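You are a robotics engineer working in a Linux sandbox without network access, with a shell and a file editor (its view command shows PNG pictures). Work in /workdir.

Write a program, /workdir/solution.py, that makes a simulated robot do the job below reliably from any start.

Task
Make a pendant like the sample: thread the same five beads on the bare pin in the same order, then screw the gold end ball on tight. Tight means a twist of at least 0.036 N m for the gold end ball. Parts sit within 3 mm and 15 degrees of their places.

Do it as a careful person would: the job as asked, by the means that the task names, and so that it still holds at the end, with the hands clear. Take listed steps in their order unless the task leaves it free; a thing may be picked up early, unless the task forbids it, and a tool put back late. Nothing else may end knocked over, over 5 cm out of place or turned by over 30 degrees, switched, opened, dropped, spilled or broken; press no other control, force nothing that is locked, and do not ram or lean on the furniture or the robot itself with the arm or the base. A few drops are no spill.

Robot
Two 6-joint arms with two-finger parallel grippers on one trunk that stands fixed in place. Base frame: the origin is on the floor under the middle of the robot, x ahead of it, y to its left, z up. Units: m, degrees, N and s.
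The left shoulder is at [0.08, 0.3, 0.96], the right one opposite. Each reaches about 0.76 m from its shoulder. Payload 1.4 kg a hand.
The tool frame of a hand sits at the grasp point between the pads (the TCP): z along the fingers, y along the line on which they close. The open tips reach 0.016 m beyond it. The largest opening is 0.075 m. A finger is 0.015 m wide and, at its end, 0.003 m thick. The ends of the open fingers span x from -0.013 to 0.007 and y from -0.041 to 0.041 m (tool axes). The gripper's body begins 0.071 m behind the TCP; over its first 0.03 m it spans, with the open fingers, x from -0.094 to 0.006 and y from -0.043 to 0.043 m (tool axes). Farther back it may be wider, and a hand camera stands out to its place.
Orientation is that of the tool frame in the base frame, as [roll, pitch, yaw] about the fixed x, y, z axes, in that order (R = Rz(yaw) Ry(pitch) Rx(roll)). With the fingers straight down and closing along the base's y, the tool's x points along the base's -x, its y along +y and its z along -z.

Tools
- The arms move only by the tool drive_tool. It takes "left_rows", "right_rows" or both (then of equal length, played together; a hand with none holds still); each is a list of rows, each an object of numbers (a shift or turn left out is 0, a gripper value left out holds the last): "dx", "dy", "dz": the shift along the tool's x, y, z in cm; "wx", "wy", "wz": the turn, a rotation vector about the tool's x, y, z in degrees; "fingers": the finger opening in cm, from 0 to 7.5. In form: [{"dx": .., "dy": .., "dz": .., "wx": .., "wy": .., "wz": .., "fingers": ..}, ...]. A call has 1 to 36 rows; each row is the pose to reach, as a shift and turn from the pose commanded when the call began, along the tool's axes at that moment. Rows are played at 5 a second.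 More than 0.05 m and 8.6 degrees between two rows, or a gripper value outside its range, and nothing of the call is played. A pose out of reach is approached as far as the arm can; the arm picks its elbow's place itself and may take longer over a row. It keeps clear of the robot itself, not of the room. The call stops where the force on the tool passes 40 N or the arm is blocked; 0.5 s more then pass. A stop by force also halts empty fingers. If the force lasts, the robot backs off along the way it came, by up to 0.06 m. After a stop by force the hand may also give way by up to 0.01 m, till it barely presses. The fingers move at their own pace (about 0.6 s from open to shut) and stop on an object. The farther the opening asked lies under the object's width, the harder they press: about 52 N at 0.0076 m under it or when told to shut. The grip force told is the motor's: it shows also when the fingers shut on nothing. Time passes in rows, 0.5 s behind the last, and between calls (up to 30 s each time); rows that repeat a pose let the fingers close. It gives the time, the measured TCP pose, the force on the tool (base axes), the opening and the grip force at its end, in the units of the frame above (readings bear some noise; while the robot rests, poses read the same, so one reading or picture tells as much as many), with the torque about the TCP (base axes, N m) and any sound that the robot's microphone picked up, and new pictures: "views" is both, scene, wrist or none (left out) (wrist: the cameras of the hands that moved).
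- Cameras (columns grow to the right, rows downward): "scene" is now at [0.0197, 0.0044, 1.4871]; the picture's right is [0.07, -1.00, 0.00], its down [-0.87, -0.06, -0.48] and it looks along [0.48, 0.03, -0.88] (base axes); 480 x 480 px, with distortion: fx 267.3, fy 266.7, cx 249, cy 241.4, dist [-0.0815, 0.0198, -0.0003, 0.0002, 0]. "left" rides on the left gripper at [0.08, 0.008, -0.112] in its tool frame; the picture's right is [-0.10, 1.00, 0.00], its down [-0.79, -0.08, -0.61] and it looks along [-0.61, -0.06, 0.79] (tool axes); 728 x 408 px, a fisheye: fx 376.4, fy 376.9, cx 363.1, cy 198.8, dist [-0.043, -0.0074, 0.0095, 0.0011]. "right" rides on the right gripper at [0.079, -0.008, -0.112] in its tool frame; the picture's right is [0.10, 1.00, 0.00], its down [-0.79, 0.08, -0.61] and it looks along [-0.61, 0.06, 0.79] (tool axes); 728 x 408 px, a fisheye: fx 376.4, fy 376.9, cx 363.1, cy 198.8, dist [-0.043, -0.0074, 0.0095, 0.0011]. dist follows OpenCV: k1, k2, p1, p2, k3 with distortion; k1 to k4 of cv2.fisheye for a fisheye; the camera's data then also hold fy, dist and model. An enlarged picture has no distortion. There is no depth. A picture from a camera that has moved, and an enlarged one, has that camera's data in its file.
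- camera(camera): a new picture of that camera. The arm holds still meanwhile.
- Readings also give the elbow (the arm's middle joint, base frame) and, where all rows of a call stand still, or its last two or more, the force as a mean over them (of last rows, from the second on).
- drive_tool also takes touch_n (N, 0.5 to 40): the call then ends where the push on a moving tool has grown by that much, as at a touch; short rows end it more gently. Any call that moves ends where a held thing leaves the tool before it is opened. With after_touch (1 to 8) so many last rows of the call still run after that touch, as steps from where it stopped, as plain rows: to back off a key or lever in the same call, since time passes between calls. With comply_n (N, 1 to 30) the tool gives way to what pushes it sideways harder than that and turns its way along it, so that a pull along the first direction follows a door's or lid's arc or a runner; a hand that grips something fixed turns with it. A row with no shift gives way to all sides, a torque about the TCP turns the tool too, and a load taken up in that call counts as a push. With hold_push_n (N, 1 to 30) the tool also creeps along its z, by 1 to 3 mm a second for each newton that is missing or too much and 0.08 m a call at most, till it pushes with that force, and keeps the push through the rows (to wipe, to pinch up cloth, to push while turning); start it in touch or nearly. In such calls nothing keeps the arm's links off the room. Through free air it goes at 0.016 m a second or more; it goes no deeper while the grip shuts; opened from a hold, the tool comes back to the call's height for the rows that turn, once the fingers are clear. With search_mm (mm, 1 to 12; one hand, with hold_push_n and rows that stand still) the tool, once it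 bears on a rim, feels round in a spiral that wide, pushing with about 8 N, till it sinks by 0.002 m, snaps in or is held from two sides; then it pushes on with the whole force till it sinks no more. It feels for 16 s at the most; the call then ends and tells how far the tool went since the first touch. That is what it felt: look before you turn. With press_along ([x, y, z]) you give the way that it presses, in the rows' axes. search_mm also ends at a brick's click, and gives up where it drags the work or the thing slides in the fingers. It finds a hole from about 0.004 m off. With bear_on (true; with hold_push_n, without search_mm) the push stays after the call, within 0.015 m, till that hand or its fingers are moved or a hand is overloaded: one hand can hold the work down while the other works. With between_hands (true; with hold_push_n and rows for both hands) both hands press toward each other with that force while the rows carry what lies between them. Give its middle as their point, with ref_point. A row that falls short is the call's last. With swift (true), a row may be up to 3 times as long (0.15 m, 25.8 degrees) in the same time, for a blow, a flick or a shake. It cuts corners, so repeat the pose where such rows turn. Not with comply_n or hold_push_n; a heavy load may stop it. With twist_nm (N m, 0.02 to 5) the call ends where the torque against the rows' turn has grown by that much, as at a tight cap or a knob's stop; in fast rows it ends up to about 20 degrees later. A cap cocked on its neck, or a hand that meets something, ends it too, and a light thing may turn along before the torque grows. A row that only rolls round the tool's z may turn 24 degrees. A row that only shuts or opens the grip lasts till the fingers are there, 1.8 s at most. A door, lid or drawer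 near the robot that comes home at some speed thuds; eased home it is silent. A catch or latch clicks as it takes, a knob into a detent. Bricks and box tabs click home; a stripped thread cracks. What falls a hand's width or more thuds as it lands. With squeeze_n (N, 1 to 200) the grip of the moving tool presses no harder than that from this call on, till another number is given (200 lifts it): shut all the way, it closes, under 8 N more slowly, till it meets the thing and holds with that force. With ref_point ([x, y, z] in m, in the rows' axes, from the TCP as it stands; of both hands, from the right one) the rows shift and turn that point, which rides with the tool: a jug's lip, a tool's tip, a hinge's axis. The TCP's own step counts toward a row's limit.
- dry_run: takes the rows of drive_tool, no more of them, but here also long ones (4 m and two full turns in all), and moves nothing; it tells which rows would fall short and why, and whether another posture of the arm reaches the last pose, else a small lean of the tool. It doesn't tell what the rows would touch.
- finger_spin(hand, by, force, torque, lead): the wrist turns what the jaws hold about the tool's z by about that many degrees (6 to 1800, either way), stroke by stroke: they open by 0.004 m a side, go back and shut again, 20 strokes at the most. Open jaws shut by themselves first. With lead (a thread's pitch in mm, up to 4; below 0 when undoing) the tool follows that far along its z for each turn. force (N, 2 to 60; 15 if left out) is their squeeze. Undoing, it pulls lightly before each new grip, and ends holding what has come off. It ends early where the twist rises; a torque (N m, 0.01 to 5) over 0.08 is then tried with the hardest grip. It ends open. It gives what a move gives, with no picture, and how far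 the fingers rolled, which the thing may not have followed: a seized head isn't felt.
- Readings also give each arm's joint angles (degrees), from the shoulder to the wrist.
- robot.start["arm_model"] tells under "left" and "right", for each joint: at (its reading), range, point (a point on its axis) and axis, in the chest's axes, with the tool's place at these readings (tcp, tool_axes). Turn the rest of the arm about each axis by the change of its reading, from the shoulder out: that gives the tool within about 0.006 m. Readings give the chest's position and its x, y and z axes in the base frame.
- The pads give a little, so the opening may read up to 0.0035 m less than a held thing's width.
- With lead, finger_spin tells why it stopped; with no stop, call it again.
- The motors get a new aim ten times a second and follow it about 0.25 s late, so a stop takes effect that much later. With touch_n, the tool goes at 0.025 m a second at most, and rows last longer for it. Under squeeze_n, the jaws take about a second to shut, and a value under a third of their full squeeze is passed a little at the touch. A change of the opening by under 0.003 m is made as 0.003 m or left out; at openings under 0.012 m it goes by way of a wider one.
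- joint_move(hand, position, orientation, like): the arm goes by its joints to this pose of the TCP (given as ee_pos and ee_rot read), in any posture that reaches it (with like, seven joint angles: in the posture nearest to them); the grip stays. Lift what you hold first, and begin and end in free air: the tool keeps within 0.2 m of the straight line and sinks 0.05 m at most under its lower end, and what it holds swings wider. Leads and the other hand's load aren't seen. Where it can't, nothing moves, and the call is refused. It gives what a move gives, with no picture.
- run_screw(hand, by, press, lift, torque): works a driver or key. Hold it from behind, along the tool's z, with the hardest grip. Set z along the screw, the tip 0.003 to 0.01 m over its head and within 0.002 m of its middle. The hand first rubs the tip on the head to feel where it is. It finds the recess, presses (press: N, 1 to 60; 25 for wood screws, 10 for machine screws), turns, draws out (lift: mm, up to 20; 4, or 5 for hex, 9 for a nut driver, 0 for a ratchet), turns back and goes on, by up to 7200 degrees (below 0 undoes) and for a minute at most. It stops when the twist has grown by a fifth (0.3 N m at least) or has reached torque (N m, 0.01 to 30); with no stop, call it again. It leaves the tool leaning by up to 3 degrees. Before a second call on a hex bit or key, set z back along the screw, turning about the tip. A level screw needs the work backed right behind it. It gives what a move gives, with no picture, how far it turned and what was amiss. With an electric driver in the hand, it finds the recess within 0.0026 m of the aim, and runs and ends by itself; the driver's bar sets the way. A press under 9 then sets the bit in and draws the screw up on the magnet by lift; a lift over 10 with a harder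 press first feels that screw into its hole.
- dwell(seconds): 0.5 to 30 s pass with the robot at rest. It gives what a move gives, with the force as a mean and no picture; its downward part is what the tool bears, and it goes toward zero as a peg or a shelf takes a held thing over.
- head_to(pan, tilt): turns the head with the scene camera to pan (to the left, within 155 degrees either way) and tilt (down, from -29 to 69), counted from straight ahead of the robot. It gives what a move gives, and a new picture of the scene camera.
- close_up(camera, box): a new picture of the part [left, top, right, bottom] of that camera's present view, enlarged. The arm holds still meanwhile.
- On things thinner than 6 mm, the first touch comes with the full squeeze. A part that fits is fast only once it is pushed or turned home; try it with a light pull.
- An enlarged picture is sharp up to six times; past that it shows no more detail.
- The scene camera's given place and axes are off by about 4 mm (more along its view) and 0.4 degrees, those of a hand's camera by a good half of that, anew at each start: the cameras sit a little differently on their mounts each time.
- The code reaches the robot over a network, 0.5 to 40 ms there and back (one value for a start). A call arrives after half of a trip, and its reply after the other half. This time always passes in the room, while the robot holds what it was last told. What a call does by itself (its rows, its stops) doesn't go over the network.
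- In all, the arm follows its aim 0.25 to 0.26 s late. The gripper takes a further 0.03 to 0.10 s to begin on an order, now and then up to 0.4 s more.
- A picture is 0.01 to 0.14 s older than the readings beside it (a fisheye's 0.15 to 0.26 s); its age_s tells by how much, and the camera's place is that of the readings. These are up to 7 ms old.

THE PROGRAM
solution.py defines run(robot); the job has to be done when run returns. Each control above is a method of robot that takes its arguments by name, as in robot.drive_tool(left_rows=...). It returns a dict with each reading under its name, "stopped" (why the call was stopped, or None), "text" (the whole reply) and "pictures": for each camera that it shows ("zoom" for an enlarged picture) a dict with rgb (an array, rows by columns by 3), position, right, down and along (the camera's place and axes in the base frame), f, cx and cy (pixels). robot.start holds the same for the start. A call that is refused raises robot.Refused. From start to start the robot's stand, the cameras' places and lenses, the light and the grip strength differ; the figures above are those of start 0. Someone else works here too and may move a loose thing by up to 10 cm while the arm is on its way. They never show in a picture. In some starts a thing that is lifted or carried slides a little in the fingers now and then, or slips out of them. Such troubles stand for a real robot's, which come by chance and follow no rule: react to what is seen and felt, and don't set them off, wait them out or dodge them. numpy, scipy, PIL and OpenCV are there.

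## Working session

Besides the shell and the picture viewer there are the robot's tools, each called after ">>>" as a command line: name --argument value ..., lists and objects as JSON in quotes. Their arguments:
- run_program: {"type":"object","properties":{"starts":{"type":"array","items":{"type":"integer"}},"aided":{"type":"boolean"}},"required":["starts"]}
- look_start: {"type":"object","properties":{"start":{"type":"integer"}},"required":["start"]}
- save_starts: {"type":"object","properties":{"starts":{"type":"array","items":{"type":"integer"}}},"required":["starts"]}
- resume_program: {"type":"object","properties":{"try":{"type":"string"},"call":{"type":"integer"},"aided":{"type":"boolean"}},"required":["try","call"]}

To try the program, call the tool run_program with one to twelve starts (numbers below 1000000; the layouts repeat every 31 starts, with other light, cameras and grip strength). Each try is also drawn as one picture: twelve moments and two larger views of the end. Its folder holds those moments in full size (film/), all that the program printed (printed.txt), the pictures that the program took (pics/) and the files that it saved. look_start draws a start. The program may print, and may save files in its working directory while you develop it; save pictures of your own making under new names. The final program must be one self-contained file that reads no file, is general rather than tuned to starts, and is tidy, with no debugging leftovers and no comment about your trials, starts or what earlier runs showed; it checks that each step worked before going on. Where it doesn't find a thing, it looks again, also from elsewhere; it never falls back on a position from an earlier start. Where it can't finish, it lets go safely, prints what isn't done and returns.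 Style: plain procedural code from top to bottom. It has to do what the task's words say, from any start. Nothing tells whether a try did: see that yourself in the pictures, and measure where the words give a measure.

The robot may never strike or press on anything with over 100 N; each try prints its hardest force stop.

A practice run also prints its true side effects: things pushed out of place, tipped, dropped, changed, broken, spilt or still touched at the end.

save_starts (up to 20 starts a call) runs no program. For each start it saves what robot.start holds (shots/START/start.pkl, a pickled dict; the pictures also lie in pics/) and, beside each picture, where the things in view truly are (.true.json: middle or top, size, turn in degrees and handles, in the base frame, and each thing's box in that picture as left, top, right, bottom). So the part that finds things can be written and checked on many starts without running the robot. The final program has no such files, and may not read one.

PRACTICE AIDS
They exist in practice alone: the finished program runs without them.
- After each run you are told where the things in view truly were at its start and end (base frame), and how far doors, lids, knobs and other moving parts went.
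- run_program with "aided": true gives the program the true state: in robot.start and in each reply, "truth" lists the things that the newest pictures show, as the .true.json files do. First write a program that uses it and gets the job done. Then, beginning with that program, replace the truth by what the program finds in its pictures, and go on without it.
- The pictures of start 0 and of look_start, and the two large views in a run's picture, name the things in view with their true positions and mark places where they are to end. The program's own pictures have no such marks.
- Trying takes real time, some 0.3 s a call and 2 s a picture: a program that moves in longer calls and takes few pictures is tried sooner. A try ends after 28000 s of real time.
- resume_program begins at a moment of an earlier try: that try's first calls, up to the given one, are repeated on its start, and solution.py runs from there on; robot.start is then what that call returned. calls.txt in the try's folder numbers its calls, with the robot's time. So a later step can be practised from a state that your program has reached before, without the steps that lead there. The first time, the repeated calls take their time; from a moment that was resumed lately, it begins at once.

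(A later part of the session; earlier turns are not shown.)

View /tmp/m.png

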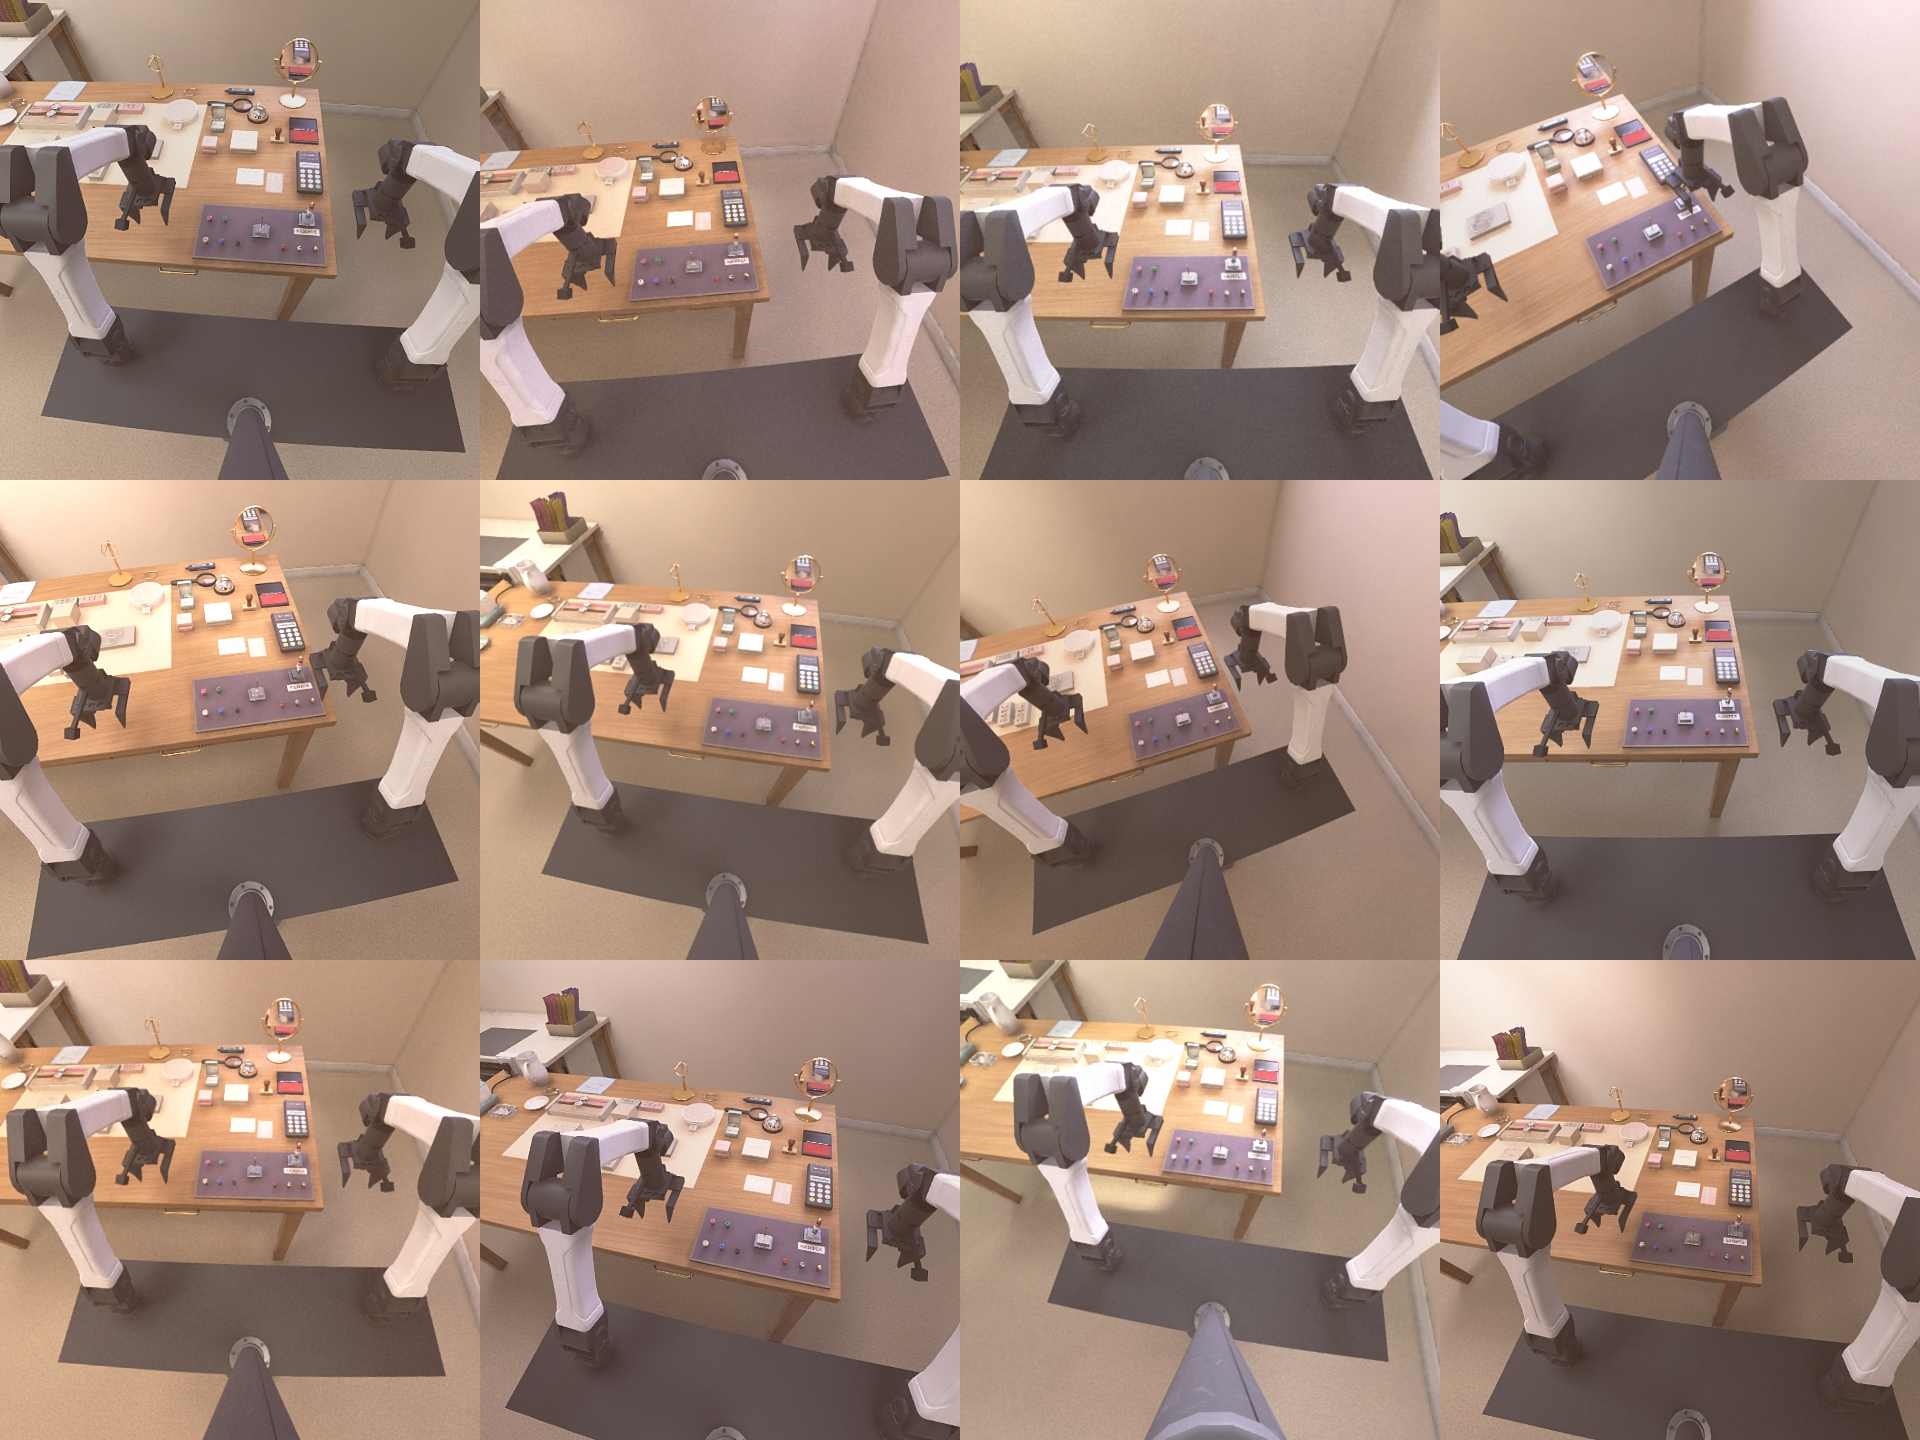

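```bash
cd /workdir; cat > solution.py <<'E'
import numpy as np, cv2, pickle
def proj(p, X):
    d=np.array(X)-p['position']
    x,y,z=d@p['right'],d@p['down'],d@p['along']
    a,b=x/z,y/z; r=a*a+b*b; k=p['dist']
    s=1+k[0]*r+k[1]*r*r
    return p['cx']+p['f']*a*s, p['cy']+p['fy']*b*s
def run(robot):
    T={t['name']:t for t in robot.start['truth']}
    s=np.array(T['sample pendant']['centre'])
    ref=s-[0.05,-0.135,0]
    pan=np.degrees(np.arctan2(ref[1],ref[0]))
    r=robot.head_to(pan=pan,tilt=58)
    p=r['pictures']['scene']
    print(r['text'])
    for X,h in [(ref-[0,0,0.04],80),(s,25),(ref,25)]:
        u,v=proj(p,X)
        z=robot.close_up(camera='scene',box=[int(u-h),int(v-h),int(u+h),int(v+h)])
        print({a:(b if a!='rgb' else b.shape) for a,b in z['pictures']['zoom'].items()})
    print(z['text'])
    print(z.keys())
E
```

```text
(no output)
```

>>> run_program --starts '[0,1,3,7]' --aided true

```text
start 0: the program ran to its end; ended at 1 s after 4 calls; force stops 0; side effects: none; picture: runs/004_start0/film.png
truly, at the start (base frame, m): green glass bead middle [0.455, 0.11, 0.824], turned -90.0 degrees; fluted silver bead middle [0.375, -0.11, 0.823], turned -90.0 degrees; white pearl bead middle [0.38, 0.155, 0.825], turned -90.0 degrees; pink glass bead middle [0.455, 0.155, 0.824], turned -90.0 degrees; black glass bead middle [0.38, 0.065, 0.823], turned -90.0 degrees; gold end ball middle [0.375, -0.155, 0.826], turned -90.0 degrees; sample pendant middle [0.475, -0.135, 0.861], turned -90.0 degrees; blue glass bead middle [0.38, 0.11, 0.824], turned -90.0 degrees; packing drawer middle [0.503, 0.25, 0.699], slid to 0.0 (shut 0.0, open 0.28); red glass bead middle [0.375, -0.065, 0.823], turned -90.0 degrees;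 terminal enter key middle [0.601, -0.174, 0.827], slid to -0.0 (shut 0.0, open 0.002); terminal zero key middle [0.601, -0.15, 0.827], slid to -0.0 (shut 0.0, open 0.002); terminal nine key middle [0.622, -0.174, 0.827], slid to -0.0 (shut 0.0, open 0.002); terminal clear key middle [0.601, -0.126, 0.827], slid to -0.0 (shut 0.0, open 0.002); terminal eight key middle [0.622, -0.15, 0.827], slid to -0.0 (shut 0.0, open 0.002); terminal six key middle [0.643, -0.174, 0.827], slid to -0.0 (shut 0.0, open 0.002)
truly, at the end (base frame, m): green glass bead middle [0.455, 0.11, 0.824], turned -90.0 degrees; fluted silver bead middle [0.375, -0.11, 0.823], turned -90.0 degrees; white pearl bead middle [0.38, 0.155, 0.825], turned -90.0 degrees; pink glass bead middle [0.455, 0.155, 0.824], turned -90.0 degrees; black glass bead middle [0.38, 0.065, 0.823], turned -90.0 degrees; gold end ball middle [0.375, -0.155, 0.826], turned -90.0 degrees; sample pendant middle [0.475, -0.135, 0.861], turned -90.0 degrees; blue glass bead middle [0.38, 0.11, 0.824], turned -90.0 degrees; packing drawer middle [0.503, 0.25, 0.699], slid to 0.0 (shut 0.0, open 0.28); red glass bead middle [0.375, -0.065, 0.823], turned -90.0 degrees; terminal enter key middle [0.601, -0.174, 0.827], slid to -0.0 (shut 0.0, open 0.002); terminal zero key middle [0.601, -0.15, 0.827], slid to -0.0 (shut 0.0, open 0.002); terminal nine key middle [0.622, -0.174, 0.827], slid to -0.0 (shut 0.0, open 0.002); terminal clear key middle [0.601, -0.126, 0.827], slid to -0.0 (shut 0.0, open 0.002); terminal eight key middle [0.622, -0.15, 0.827], slid to -0.0 (shut 0.0, open 0.002); terminal six key middle [0.643, -0.174, 0.827], slid to -0.0 (shut 0.0, open 0.002)
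truly, parts that move: packing drawer slides from 0 (shut) to 280 (open) mm: 0 at the start, 0 to 0 on the way, 0 at the end; terminal enter key slides from 0 (shut) to 2 (open) mm: -0 at the start, -0 to -0 on the way, -0 at the end; terminal zero key slides from 0 (shut) to 2 (open) mm: -0 at the start, -0 to -0 on the way, -0 at the end; terminal nine key slides from 0 (shut) to 2 (open) mm: -0 at the start, -0 to -0 on the way, -0 at the end; terminal clear key slides from 0 (shut) to 2 (open) mm: -0 at the start, -0 to -0 on the way, -0 at the end; terminal eight key slides from 0 (shut) to 2 (open) mm: -0 at the start, -0 to -0 on the way, -0 at the end; terminal six key slides from 0 (shut) to 2 (open) mm: -0 at the start, -0 to -0 on the way, -0 at the end
time: 1.1
left_ee_pos: [0.3965, 0.2985, 0.8845]
left_ee_rot: [179.8, -0.1, 179.4]
left_wrist_force: [0.6, 0.6, -0.8]
left_moment: [-0.03, 0.01, 0.06]
left_opening: 0.075
left_finger_force: 0.1
left_joint angles: [0.4, 26.8, 0.0, 93.3, 60.0, 90.2, -0.3]
left_elbow: [0.1989, 0.2991, 1.1961]
right_ee_pos: [0.397, -0.2991, 0.8845]
right_ee_rot: [-179.6, 0.0, -179.4]
right_wrist_force: [0.1, 0.8, 1.2]
right_moment: [0.01, 0.03, 0.0]
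right_opening: 0.075
right_finger_force: 0.1
right_joint angles: [0.4, 26.8, 0.0, 93.3, 59.9, 90.4, -0.3]
right_elbow: [0.199, -0.2989, 1.1961]
chest position: [0.0, 0.0001, 0.9601]
chest axes: [[1.0, 0.0, 0.0], [0.0, 1.0, 0.0], [0.0, 0.0, 1.0]]
head pan, tilt: [-0.1, 58.0]
{'position': array([ 2.3600e-02, -1.0000e-04,  1.4909e+00]), 'right': array([-0.001, -1.   ,  0.   ]), 'down': array([-8.482e-01,  8.000e-04, -5.296e-01]), 'along': array([ 5.296e-01, -5.000e-04, -8.482e-01]), 'f': 788.2, 'cx': 243.0, 'cy': 225.8, 'age_s': 0.021, 'rgb': (480, 480, 3)}
{'position': array([ 2.3600e-02, -1.0000e-04,  1.4909e+00]), 'right': array([-0.001, -1.   ,  0.   ]), 'down': array([-8.482e-01,  8.000e-04, -5.296e-01]), 'along': array([ 5.296e-01, -5.000e-04, -8.482e-01]), 'f': 2539.5, 'cx': -199.4, 'cy': 406.7, 'age_s': 0.041, 'rgb': (480, 480, 3)}
{'position': array([ 2.3600e-02, -1.0000e-04,  1.4909e+00]), 'right': array([-0.001, -1.   ,  0.   ]), 'down': array([-0.8482,  0.0009, -0.5296]), 'along': array([ 5.296e-01, -5.000e-04, -8.482e-01]), 'f': 2553.4, 'cx': 249.5, 'cy': 272.5, 'age_s': 0.028, 'rgb': (480, 480, 3)}
9.55 times; it has an f, cx and cy of its own
dict_keys(['stopped', 'text', '9.55 times; it has an f, cx and cy of its own', 'truth', 'pictures'])

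start 1: the program ran to its end; ended at 1 s after 4 calls; force stops 0; side effects: none; picture: runs/004_start1/film.png
truly, at the start (base frame, m): green glass bead middle [0.505, 0.16, 0.824], turned -90.0 degrees; fluted silver bead middle [0.425, -0.06, 0.823], turned -90.0 degrees; white pearl bead middle [0.43, 0.205, 0.825], turned -90.0 degrees; pink glass bead middle [0.505, 0.205, 0.824], turned -90.0 degrees; black glass bead middle [0.43, 0.115, 0.823], turned -90.0 degrees; gold end ball middle [0.425, -0.105, 0.826], turned -90.0 degrees; blue glass bead middle [0.43, 0.16, 0.824], turned -90.0 degrees; packing drawer middle [0.553, 0.3, 0.699], slid to 0.0 (shut 0.0, open 0.28); sample pendant middle [0.525, -0.085, 0.861], turned -90.0 degrees; bare pendant pin middle [0.475, 0.05, 0.857], turned -90.0 degrees; bead board middle [0.475, 0.05, 0.816], turned -90.0 degrees; red glass bead middle [0.425, -0.015, 0.823], turned -90.0 degrees; terminal enter key middle [0.651, -0.124, 0.827], slid to -0.0 (shut 0.0, open 0.002); terminal zero key middle [0.651, -0.1, 0.827], slid to -0.0 (shut 0.0, open 0.002); terminal nine key middle [0.672, -0.124, 0.827], slid to -0.0 (shut 0.0, open 0.002); terminal clear key middle [0.651, -0.076, 0.827], slid to -0.0 (shut 0.0, open 0.002)
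truly, at the end (base frame, m): green glass bead middle [0.505, 0.16, 0.824], turned -90.0 degrees; fluted silver bead middle [0.425, -0.06, 0.823], turned -90.0 degrees; white pearl bead middle [0.43, 0.205, 0.825], turned -90.0 degrees; pink glass bead middle [0.505, 0.205, 0.824], turned -90.0 degrees; black glass bead middle [0.43, 0.115, 0.823], turned -90.0 degrees; gold end ball middle [0.425, -0.105, 0.826], turned -90.0 degrees; blue glass bead middle [0.43, 0.16, 0.824], turned -90.0 degrees; packing drawer middle [0.553, 0.3, 0.699], slid to 0.0 (shut 0.0, open 0.28); sample pendant middle [0.525, -0.085, 0.861], turned -90.0 degrees; bare pendant pin middle [0.475, 0.05, 0.857], turned -90.0 degrees; bead board middle [0.475, 0.05, 0.816], turned -90.0 degrees; red glass bead middle [0.425, -0.015, 0.823], turned -90.0 degrees; terminal enter key middle [0.651, -0.124, 0.827], slid to -0.0 (shut 0.0, open 0.002); terminal zero key middle [0.651, -0.1, 0.827], slid to -0.0 (shut 0.0, open 0.002); terminal nine key middle [0.672, -0.124, 0.827], slid to -0.0 (shut 0.0, open 0.002); terminal clear key middle [0.651, -0.076, 0.827], slid to -0.0 (shut 0.0, open 0.002)
truly, parts that move: packing drawer slides from 0 (shut) to 280 (open) mm: 0 at the start, 0 to 0 on the way, 0 at the end; terminal enter key slides from 0 (shut) to 2 (open) mm: -0 at the start, -0 to -0 on the way, -0 at the end; terminal zero key slides from 0 (shut) to 2 (open) mm: -0 at the start, -0 to -0 on the way, -0 at the end; terminal nine key slides from 0 (shut) to 2 (open) mm: -0 at the start, -0 to -0 on the way, -0 at the end; terminal clear key slides from 0 (shut) to 2 (open) mm: -0 at the start, -0 to -0 on the way, -0 at the end
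time: 1.2
left_ee_pos: [0.3967, 0.3005, 0.8866]
left_ee_rot: [-179.5, 0.0, 179.9]
left_wrist_force: [0.2, -0.2, 0.4]
left_moment: [-0.03, -0.04, -0.01]
left_opening: 0.075
left_finger_force: 0.0
left_joint angles: [-0.3, 26.6, 0.0, 93.2, 60.2, 89.5, -0.3]
left_elbow: [0.1981, 0.301, 1.196]
right_ee_pos: [0.398, -0.2996, 0.8846]
right_ee_rot: [-179.7, 0.3, -179.4]
right_wrist_force: [-0.1, -0.4, 0.1]
right_moment: [0.0, 0.0, 0.02]
right_opening: 0.075
right_finger_force: 0.0
right_joint angles: [0.3, 26.7, 0.0, 93.3, 59.7, 90.3, -0.4]
right_elbow: [0.1988, -0.299, 1.1961]
chest position: [-0.0001, -0.0001, 0.96]
chest axes: [[1.0, 0.0, 0.0], [0.0, 1.0, 0.0], [0.0, 0.0, 1.0]]
head pan, tilt: [6.0, 58.0]
{'position': array([0.0232, 0.0073, 1.4908]), 'right': array([ 0.1049, -0.9945,  0.    ]), 'down': array([-0.8436, -0.089 , -0.5296]), 'along': array([ 0.5267,  0.0556, -0.8482]), 'f': 780.2, 'cx': 236.9, 'cy': 271.5, 'age_s': 0.044, 'rgb': (480, 480, 3)}
{'position': array([0.0232, 0.0073, 1.4908]), 'right': array([ 0.1049, -0.9945,  0.    ]), 'down': array([-0.8436, -0.089 , -0.5296]), 'along': array([ 0.5267,  0.0556, -0.8482]), 'f': 2504.6, 'cx': -208.2, 'cy': 501.9, 'age_s': 0.041, 'rgb': (480, 480, 3)}
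{'position': array([0.0232, 0.0073, 1.4908]), 'right': array([ 0.1049, -0.9945,  0.    ]), 'down': array([-0.8436, -0.089 , -0.5296]), 'along': array([ 0.5267,  0.0556, -0.8482]), 'f': 2527.4, 'cx': 230.3, 'cy': 416.3, 'age_s': 0.027, 'rgb': (480, 480, 3)}
9.56 times; it has an f, cx and cy of its own
dict_keys(['stopped', 'text', '9.56 times; it has an f, cx and cy of its own', 'truth', 'pictures'])

start 3: the program ran to its end; ended at 1 s after 4 calls; force stops 0; side effects: none; picture: runs/004_start3/film.png
truly, at the start (base frame, m): green glass bead middle [0.455, -0.04, 0.824], turned -90.0 degrees; fluted silver bead middle [0.375, -0.26, 0.823], turned -90.0 degrees; white pearl bead middle [0.38, 0.005, 0.825], turned -90.0 degrees; pink glass bead middle [0.455, 0.005, 0.824], turned -90.0 degrees; black glass bead middle [0.38, -0.085, 0.823], turned -90.0 degrees; gold end ball middle [0.375, -0.305, 0.826], turned -90.0 degrees; sample pendant middle [0.475, -0.285, 0.861], turned -90.0 degrees; red glass bead middle [0.375, -0.215, 0.823], turned -90.0 degrees; bare pendant pin middle [0.425, -0.15, 0.857], turned -90.0 degrees; bead board middle [0.425, -0.15, 0.816], turned -90.0 degrees; terminal zero key middle [0.601, -0.3, 0.827], slid to -0.0 (shut 0.0, open 0.002); terminal enter key middle [0.601, -0.324, 0.827], slid to -0.0 (shut 0.0, open 0.002); terminal clear key middle [0.601, -0.276, 0.827], slid to -0.0 (shut 0.0, open 0.002); terminal eight key middle [0.622, -0.3, 0.827], slid to -0.0 (shut 0.0, open 0.002); terminal nine key middle [0.622, -0.324, 0.827], slid to -0.0 (shut 0.0, open 0.002); terminal seven key middle [0.622, -0.276, 0.827], slid to -0.0 (shut 0.0, open 0.002)
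truly, at the end (base frame, m): green glass bead middle [0.455, -0.04, 0.824], turned -90.0 degrees; fluted silver bead middle [0.375, -0.26, 0.823], turned -90.0 degrees; white pearl bead middle [0.38, 0.005, 0.825], turned -90.0 degrees; pink glass bead middle [0.455, 0.005, 0.824], turned -90.0 degrees; black glass bead middle [0.38, -0.085, 0.823], turned -90.0 degrees; gold end ball middle [0.375, -0.305, 0.826], turned -90.0 degrees; sample pendant middle [0.475, -0.285, 0.861], turned -90.0 degrees; red glass bead middle [0.375, -0.215, 0.823], turned -90.0 degrees; bare pendant pin middle [0.425, -0.15, 0.857], turned -90.0 degrees; bead board middle [0.425, -0.15, 0.816], turned -90.0 degrees; terminal zero key middle [0.601, -0.3, 0.827], slid to -0.0 (shut 0.0, open 0.002); terminal enter key middle [0.601, -0.324, 0.827], slid to -0.0 (shut 0.0, open 0.002); terminal clear key middle [0.601, -0.276, 0.827], slid to -0.0 (shut 0.0, open 0.002); terminal eight key middle [0.622, -0.3, 0.827], slid to -0.0 (shut 0.0, open 0.002); terminal nine key middle [0.622, -0.324, 0.827], slid to -0.0 (shut 0.0, open 0.002); terminal seven key middle [0.622, -0.276, 0.827], slid to -0.0 (shut 0.0, open 0.002)
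truly, parts that move: terminal zero key slides from 0 (shut) to 2 (open) mm: -0 at the start, -0 to -0 on the way, -0 at the end; terminal enter key slides from 0 (shut) to 2 (open) mm: -0 at the start, -0 to -0 on the way, -0 at the end; terminal clear key slides from 0 (shut) to 2 (open) mm: -0 at the start, -0 to -0 on the way, -0 at the end; terminal eight key slides from 0 (shut) to 2 (open) mm: -0 at the start, -0 to -0 on the way, -0 at the end; terminal nine key slides from 0 (shut) to 2 (open) mm: -0 at the start, -0 to -0 on the way, -0 at the end; terminal seven key slides from 0 (shut) to 2 (open) mm: -0 at the start, -0 to -0 on the way, -0 at the end
time: 1.2
left_ee_pos: [0.3993, 0.3009, 0.886]
left_ee_rot: [-179.6, 0.6, 180.0]
left_wrist_force: [-0.6, 0.3, -0.4]
left_moment: [-0.04, 0.01, 0.01]
left_opening: 0.075
left_finger_force: 0.0
left_joint angles: [-0.3, 26.6, 0.0, 93.2, 59.6, 89.6, -0.3]
left_elbow: [0.1981, 0.3011, 1.1959]
right_ee_pos: [0.3986, -0.303, 0.8849]
right_ee_rot: [-179.7, 0.4, 179.9]
right_wrist_force: [-0.3, -0.1, -0.3]
right_moment: [0.04, 0.0, -0.03]
right_opening: 0.075
right_finger_force: 0.1
right_joint angles: [-0.3, 26.7, 0.0, 93.3, 59.6, 90.3, -0.2]
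right_elbow: [0.1991, -0.301, 1.1958]
chest position: [0.0001, -0.0001, 0.96]
chest axes: [[1.0, 0.0, 0.0], [0.0, 1.0, 0.0], [0.0, 0.0, 1.0]]
head pan, tilt: [-19.4, 58.0]
{'position': array([ 0.0196, -0.0231,  1.4908]), 'right': array([-0.3321, -0.9432,  0.    ]), 'down': array([-0.8002,  0.2817, -0.5294]), 'along': array([ 0.4994, -0.1758, -0.8484]), 'f': 769.3, 'cx': 255.2, 'cy': 247.0, 'age_s': 0.041, 'rgb': (480, 480, 3)}
{'position': array([ 0.0196, -0.0231,  1.4908]), 'right': array([-0.3321, -0.9432,  0.    ]), 'down': array([-0.8002,  0.2817, -0.5294]), 'along': array([ 0.4994, -0.1758, -0.8484]), 'f': 2476.9, 'cx': -46.8, 'cy': 569.0, 'age_s': 0.037, 'rgb': (480, 480, 3)}
{'position': array([ 0.0196, -0.0231,  1.4908]), 'right': array([-0.3321, -0.9433,  0.    ]), 'down': array([-0.8002,  0.2817, -0.5294]), 'along': array([ 0.4994, -0.1758, -0.8484]), 'f': 2494.9, 'cx': 297.4, 'cy': 330.1, 'age_s': 0.024, 'rgb': (480, 480, 3)}
9.55 times; it has an f, cx and cy of its own
dict_keys(['stopped', 'text', '9.55 times; it has an f, cx and cy of its own', 'truth', 'pictures'])

start 7: the program ran to its end; ended at 1 s after 4 calls; force stops 0; side effects: none; picture: runs/004_start7/film.png
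truly, at the start (base frame, m): green glass bead middle [0.555, 0.11, 0.824], turned -90.0 degrees; fluted silver bead middle [0.475, -0.11, 0.823], turned -90.0 degrees; white pearl bead middle [0.48, 0.155, 0.825], turned -90.0 degrees; pink glass bead middle [0.555, 0.155, 0.824], turned -90.0 degrees; black glass bead middle [0.48, 0.065, 0.823], turned -90.0 degrees; gold end ball middle [0.475, -0.155, 0.826], turned -90.0 degrees; blue glass bead middle [0.48, 0.11, 0.824], turned -90.0 degrees; sample pendant middle [0.575, -0.135, 0.861], turned -90.0 degrees; red glass bead middle [0.475, -0.065, 0.823], turned -90.0 degrees; packing drawer middle [0.603, 0.25, 0.699], slid to 0.0 (shut 0.0, open 0.28); bare pendant pin middle [0.525, 0.0, 0.857], turned -90.0 degrees; bead board middle [0.525, 0.0, 0.816], turned -90.0 degrees; terminal enter key middle [0.701, -0.174, 0.827], slid to -0.0 (shut 0.0, open 0.002); terminal zero key middle [0.701, -0.15, 0.827], slid to -0.0 (shut 0.0, open 0.002); terminal clear key middle [0.701, -0.126, 0.827], slid to -0.0 (shut 0.0, open 0.002); terminal eight key middle [0.722, -0.15, 0.827], slid to -0.0 (shut 0.0, open 0.002)
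truly, at the end (base frame, m): green glass bead middle [0.555, 0.11, 0.824], turned -90.0 degrees; fluted silver bead middle [0.475, -0.11, 0.823], turned -90.0 degrees; white pearl bead middle [0.48, 0.155, 0.825], turned -90.0 degrees; pink glass bead middle [0.555, 0.155, 0.824], turned -90.0 degrees; black glass bead middle [0.48, 0.065, 0.823], turned -90.0 degrees; gold end ball middle [0.475, -0.155, 0.826], turned -90.0 degrees; blue glass bead middle [0.48, 0.11, 0.824], turned -90.0 degrees; sample pendant middle [0.575, -0.135, 0.861], turned -90.0 degrees; red glass bead middle [0.475, -0.065, 0.823], turned -90.0 degrees; packing drawer middle [0.603, 0.25, 0.699], slid to 0.0 (shut 0.0, open 0.28); bare pendant pin middle [0.525, 0.0, 0.857], turned -90.0 degrees; bead board middle [0.525, 0.0, 0.816], turned -90.0 degrees; terminal enter key middle [0.701, -0.174, 0.827], slid to -0.0 (shut 0.0, open 0.002); terminal zero key middle [0.701, -0.15, 0.827], slid to -0.0 (shut 0.0, open 0.002); terminal clear key middle [0.701, -0.126, 0.827], slid to -0.0 (shut 0.0, open 0.002); terminal eight key middle [0.722, -0.15, 0.827], slid to -0.0 (shut 0.0, open 0.002)
truly, parts that move: packing drawer slides from 0 (shut) to 280 (open) mm: 0 at the start, 0 to 0 on the way, 0 at the end; terminal enter key slides from 0 (shut) to 2 (open) mm: -0 at the start, -0 to -0 on the way, -0 at the end; terminal zero key slides from 0 (shut) to 2 (open) mm: -0 at the start, -0 to -0 on the way, -0 at the end; terminal clear key slides from 0 (shut) to 2 (open) mm: -0 at the start, -0 to -0 on the way, -0 at the end; terminal eight key slides from 0 (shut) to 2 (open) mm: -0 at the start, -0 to -0 on the way, -0 at the end; terminal nine key slides from 0 (shut) to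 2 (open) mm: -0 at the start, -0 to -0 on the way, -0 at the end
time: 1.1
left_ee_pos: [0.3957, 0.2998, 0.887]
left_ee_rot: [179.5, -0.3, 179.5]
left_wrist_force: [0.5, -0.3, -0.2]
left_moment: [0.0, 0.02, 0.01]
left_opening: 0.075
left_finger_force: 0.0
left_joint angles: [0.3, 26.6, 0.0, 93.1, 60.7, 90.5, -0.2]
left_elbow: [0.1981, 0.299, 1.1961]
right_ee_pos: [0.3967, -0.3008, 0.8847]
right_ee_rot: [179.7, -0.1, -180.0]
right_wrist_force: [-0.4, 0.5, -0.2]
right_moment: [-0.05, -0.01, 0.01]
right_opening: 0.075
right_finger_force: 0.0
right_joint angles: [-0.3, 26.8, 0.0, 93.3, 60.0, 89.7, -0.3]
right_elbow: [0.1992, -0.301, 1.1959]
chest position: [-0.0001, 0.0001, 0.9601]
chest axes: [[1.0, 0.0, 0.0], [0.0, 1.0, 0.0], [0.0, 0.0, 1.0]]
head pan, tilt: [0.0, 58.1]
{'position': array([ 2.3500e-02, -1.0000e-04,  1.4908e+00]), 'right': array([-6.e-04, -1.e+00,  0.e+00]), 'down': array([-8.485e-01,  5.000e-04, -5.291e-01]), 'along': array([ 5.291e-01, -3.000e-04, -8.485e-01]), 'f': 787.2, 'cx': 243.0, 'cy': 310.9, 'age_s': 0.032, 'rgb': (480, 480, 3)}
{'position': array([ 2.3500e-02, -1.0000e-04,  1.4908e+00]), 'right': array([-6.e-04, -1.e+00,  0.e+00]), 'down': array([-8.485e-01,  5.000e-04, -5.291e-01]), 'along': array([ 5.291e-01, -3.000e-04, -8.485e-01]), 'f': 2528.4, 'cx': -169.9, 'cy': 654.0, 'age_s': 0.049, 'rgb': (480, 480, 3)}
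{'position': array([ 2.3500e-02, -1.0000e-04,  1.4908e+00]), 'right': array([-6.e-04, -1.e+00,  0.e+00]), 'down': array([-8.485e-01,  5.000e-04, -5.291e-01]), 'along': array([ 5.291e-01, -3.000e-04, -8.485e-01]), 'f': 2551.3, 'cx': 249.5, 'cy': 540.8, 'age_s': 0.033, 'rgb': (480, 480, 3)}
9.54 times; it has an f, cx and cy of its own
dict_keys(['stopped', 'text', '9.54 times; it has an f, cx and cy of its own', 'truth', 'pictures'])
```

```bash
cd /workdir; ls runs/004_start0 runs/004_start0/pics; cat > mont.py <<'E'
import sys,cv2,numpy as np
def mont(files,cols,out,scale=1.0,label=False):
    ims=[cv2.imread(f) if isinstance(f,str) else f for f in files]
    ims=[cv2.resize(i,None,fx=scale,fy=scale,interpolation=cv2.INTER_AREA) if scale!=1 else i for i in ims]
    h=max(i.shape[0] for i in ims); w=max(i.shape[1] for i in ims)
    rows=(len(ims)+cols-1)//cols
    M=np.zeros((rows*h,cols*w,3),np.uint8)
    for k,i in enumerate(ims):
        M[k//cols*h:k//cols*h+i.shape[0],k%cols*w:k%cols*w+i.shape[1]]=i
        if isinstance(files[k],str): cv2.putText(M,files[k].split('/')[-1][:-4],(k%cols*w+3,k//cols*h+12),0,0.4,(0,255,255),1)
    cv2.imwrite(out,M)
if __name__=='__main__':
    mont(sys.argv[3:],int(sys.argv[1]),'/tmp/m.png',float(sys.argv[2]))
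E
python3 mont.py 3 0.9 runs/004_start{0,1,3,7}/pics/*zoom.png
```

```text
runs/004_start0:
calls.txt
film
film.png
pics
printed.txt
solution.py

runs/004_start0/pics:
000_left.json
000_left.png
000_right.json
000_right.png
000_scene.json
000_scene.png
001_scene.json
001_scene.png
002_zoom.json
002_zoom.png
003_zoom.json
003_zoom.png
004_zoom.json
004_zoom.png
```

View /tmp/m.png

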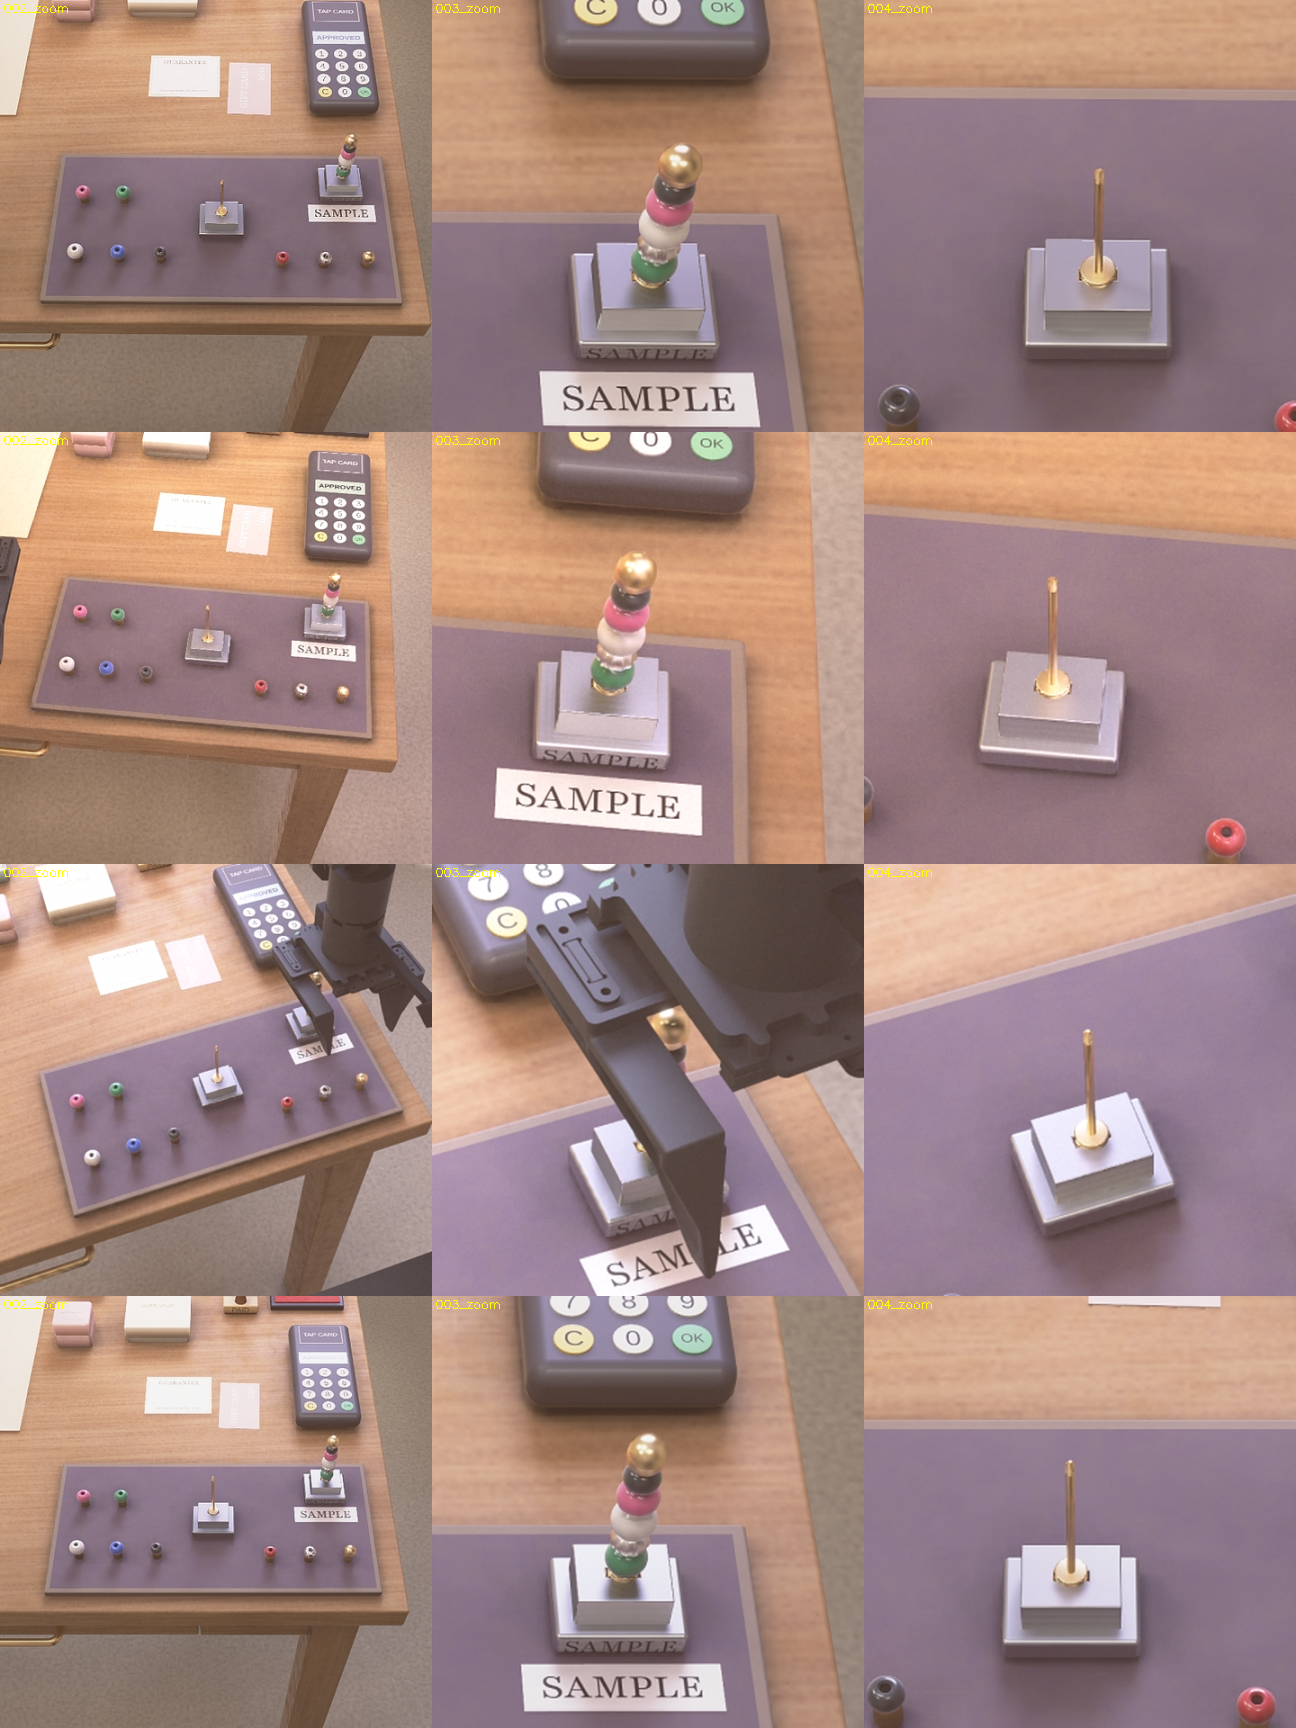

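```bash
cd /workdir; cat runs/004_start0/calls.txt; cat > kin.py <<'E'
import numpy as np,pickle
from scipy.spatial.transform import Rotation as Rot
from scipy.optimize import least_squares
st=pickle.load(open('/workdir/shots/0/start.pkl','rb'))
AM=st['arm_model']; CH=np.array(st['chest position'])
def fk(hand,q):
    m=AM[hand]; p=np.array(m['tcp']); R=np.array(m['tool_axes']).T
    for i in range(6,-1,-1):
        a=np.array(m['axis'][i])
        if not a.any(): continue
        r=Rot.from_rotvec(a/np.linalg.norm(a)*np.radians(q[i]-m['at'][i])).as_matrix()
        c=np.array(m['point'][i]); p=c+r@(p-c); R=r@R
    return p+CH,R
def ori(yaw,tilt):
    R0=np.diag([-1.,1,-1])
    return Rot.from_euler('z',yaw,degrees=True).as_matrix()@Rot.from_euler('y',-tilt,degrees=True).as_matrix()@R0
def ik(hand,p,R,q0=None):
    m=AM[hand]; idx=[0,1,3,4,5,6]
    lo=np.array(m['range'])[idx,0]; hi=np.array(m['range'])[idx,1]; lo[2]=14
    def f(x):
        q=np.zeros(7); q[idx]=x
        pp,RR=fk(hand,q)
        return np.r_[pp-p,0.2*Rot.from_matrix(RR@R.T).as_rotvec()]
    s=least_squares(f,np.array(m['at'] if q0 is None else q0)[idx],bounds=(lo,hi),max_nfev=60)
    q=np.zeros(7); q[idx]=s.x
    return q,np.linalg.norm(s.fun)
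if __name__=='__main__':
    for pin in [(0.525,0),(0.475,0),(0.375,-0.05),(0.425,-0.15)]:
        az=np.degrees(np.arctan2(pin[1]+0.3,pin[0]-0.06))
        print(pin,'az',round(az))
        for tilt in [0,20,30,45,60,75]:
            ok=[]
            for dy in range(-120,121,10):
                q,e=ik('right',np.array([*pin,0.90]),ori(az+dy,tilt))
                if e<3e-4 and q[3]>35: ok.append(dy)
            q,e=ik('right',np.array([*pin,0.90]),ori(az,tilt))
            print('  tilt',tilt,(min(ok),max(ok),len(ok)) if ok else None,q.round(),round(e,4))
E
python3 kin.py
```

```text
1 1.1 s head_to
2 1.1 s close_up
3 1.1 s close_up
4 1.1 s close_up
(0.525, 0) az 33
  tilt 0 None [33. 71.  0. 14. 83. 90. -0.] 0.0587
  tilt 20 None [33. 70.  0. 14. 75. 90. -0.] 0.0053
  tilt 30 (-40, 40, 9) [33. 49.  0. 56. 45. 90. -0.] 0.0
  tilt 45 (-60, 60, 13) [33. 36.  0. 85. 14. 90. -0.] 0.0
  tilt 60 (-70, 70, 15) [ 33.  30.   0. 105. -15.  90.  -0.] 0.0
  tilt 75 (-70, 70, 15) [ 33.  31.   0. 118. -45.  90.  -0.] 0.0
(0.475, 0) az 36
  tilt 0 (-120, 120, 2) [36. 69.  0. 16. 88. 90. -0.] 0.0332
  tilt 20 (-60, 60, 13) [36. 49.  0. 53. 58. 90. -0.] 0.0
  tilt 30 (-70, 70, 15) [36. 38.  0. 75. 37. 90. -0.] 0.0
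  tilt 45 (-70, 70, 15) [36. 27.  0. 99.  9. 90. -0.] 0.0
  tilt 60 (-70, 70, 15) [ 36.  22.   0. 117. -19.  90.  -0.] 0.0
  tilt 75 (-70, 70, 15) [ 36.  25.   0. 129. -49.  90.  -0.] 0.0
(0.375, -0.05) az 38
  tilt 0 (-120, 120, 25) [38. 41.  0. 66. 72. 90. -0.] 0.0
  tilt 20 (-110, 110, 23) [38. 22.  0. 97. 41. 90. -0.] 0.0
  tilt 30 (-100, 100, 21) [ 38.  14.   0. 110.  26.  90.  -0.] 0.0
  tilt 45 (-90, 90, 19) [ 38.   5.   0. 128.   2.  90.  -0.] 0.0
  tilt 60 (-80, 80, 17) [ 38.   1.   0. 144. -25.  90.  -0.] 0.0
  tilt 75 (-70, 70, 15) [ 38.   7.   0. 156. -58.  90.  -0.] 0.0
(0.425, -0.15) az 22
  tilt 0 (-120, 120, 25) [22. 39.  0. 70. 71. 90. -0.] 0.0
  tilt 20 (-110, 110, 23) [22. 20.  0. 99. 41. 90. -0.] 0.0
  tilt 30 (-100, 100, 21) [ 22.  12.   0. 112.  26.  90.  -0.] 0.0
  tilt 45 (-90, 90, 19) [ 22.   3.   0. 130.   2.  90.  -0.] 0.0
  tilt 60 (-80, 80, 17) [ 22.  -0.   0. 145. -25.  90.  -0.] 0.0
  tilt 75 (-70, 70, 15) [ 22.   6.   0. 158. -59.  90.  -0.] 0.0
```

```bash
cd /workdir; cat > lib0.py <<'E'
import numpy as np, cv2, pickle
from scipy.spatial.transform import Rotation as Rot
S={}
LOG=[]
def note(r,tag=''):
    for k,v in r.items():
        if k not in('pictures','text'): S[k]=v
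    LOG.append((tag,{k:v for k,v in r.items() if k!='pictures'},{c:{a:b for a,b in p.items() if a!='rgb'} for c,p in r.get('pictures',{}).items()}))
    return r
def pose(h):
    return np.array(S[h+'_ee_pos']),Rot.from_euler('xyz',S[h+'_ee_rot'],degrees=True).as_matrix()
def ori(yaw,tilt):
    return Rot.from_euler('yz',[-tilt,yaw],degrees=True).as_matrix()@np.diag([-1.,1,-1])
def rows_for(h,dp,dR=None,n=None,fingers=None,hold=0,step=0.02):
    p,R=pose(h)
    d=R.T@np.array(dp); w=np.zeros(3) if dR is None else R.T@np.degrees(Rot.from_matrix(dR).as_rotvec())
    if n is None: n=int(max(1,np.ceil(np.linalg.norm(d)/step),np.ceil(np.linalg.norm(w)/6)))
    rows=[]
    for t in list(np.arange(1,n+1)/n)+[1.]*hold:
        row=dict(zip(['dx','dy','dz','wx','wy','wz'],map(float,np.r_[d*100*t,w*t])))
        if fingers is not None: row['fingers']=fingers*100
        rows.append(row)
    return rows
def shift(robot,h,dp,dR=None,n=None,fingers=None,hold=0,tag='',step=0.02,**kw):
    r=note(robot.drive_tool(**{h+'_rows':rows_for(h,dp,dR,n,fingers,hold,step)},**kw),tag)
    if r['stopped']: print('stopped',tag,r['stopped'])
    return r
def goto(robot,h,P,R=None,it=1,**kw):
    for i in range(it):
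        p,R0=pose(h)
        r=shift(robot,h,np.array(P)-p,None if R is None else R@R0.T,**kw)
    return r
def proj(p,X):
    d=np.array(X)-p['position']
    x,y,z=d@p['right'],d@p['down'],d@p['along']
    a,b=x/z,y/z; r=a*a+b*b; s=1
    if p.get('model')=='radial':
        k=p['dist']; s=1+k[0]*r+k[1]*r*r
    if p.get('model')=='fisheye':
        k=p['dist']; t=np.arctan(r**.5); s=t*(1+k[0]*t**2+k[1]*t**4+k[2]*t**6+k[3]*t**8)/max(r**.5,1e-9)
    return np.array([p['cx']+p['f']*a*s, p['cy']+p.get('fy',p['f'])*b*s])
def azim(h,P):
    return np.degrees(np.arctan2(P[1]-(0.3 if h=='left' else -0.3),P[0]-0.06))
def save():
    pickle.dump(LOG,open('log.pkl','wb'))
E
cat > e1.py <<'E'
def run(robot):
    note(robot.start)
    T={t['name']:t for t in robot.start['truth']}
    pin=np.array(T['sample pendant']['centre'])-[0.05,-0.135,0]; pin[2]=0.896
    for h in('left','right'):
        goto(robot,h,pose(h)[0]+[0,0,0.08])
    h='right'
    R=ori(azim(h,pin),30)
    goto(robot,h,pin+[0,0,0.06],R,fingers=0.016)
    P=pin+[0,0,0.03]
    for i in range(4):
        goto(robot,h,P,R)
        p,Rr=pose(h); print(((p-P)*1000).round(1),np.degrees(Rot.from_matrix(Rr@R.T).as_rotvec()).round(1),S[h+'_wrist_force'])
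    R2=ori(azim('left',pin),30)
    P2=pin+[0,0,0.03]+0.06*np.array([-np.cos(np.radians(azim('left',pin))),-np.sin(np.radians(azim('left',pin))),0])
    r=goto(robot,'left',P2,R2,it=2,views='both')
    print(r['text'])
    note(robot.camera(camera='right'))
    for ax in range(3):
        for sg in [1]*8+[-1]*16+[1]*8:
            p0=pose(h)[0]
            shift(robot,h,np.eye(3)[ax]*0.001*sg,tag=f'step {ax} {sg}')
    note(robot.close_up(camera='right',box=[300,120,460,280]))
    note(robot.close_up(camera='left',box=[300,120,460,280]))
    r=robot.close_up(camera='scene',box=[200,240,280,320])
    print(robot.dry_run(right_rows=[{'dz':40}])['text'])
    save()
E
cat lib0.py e1.py > solution.py
```

```text
(no output)
```

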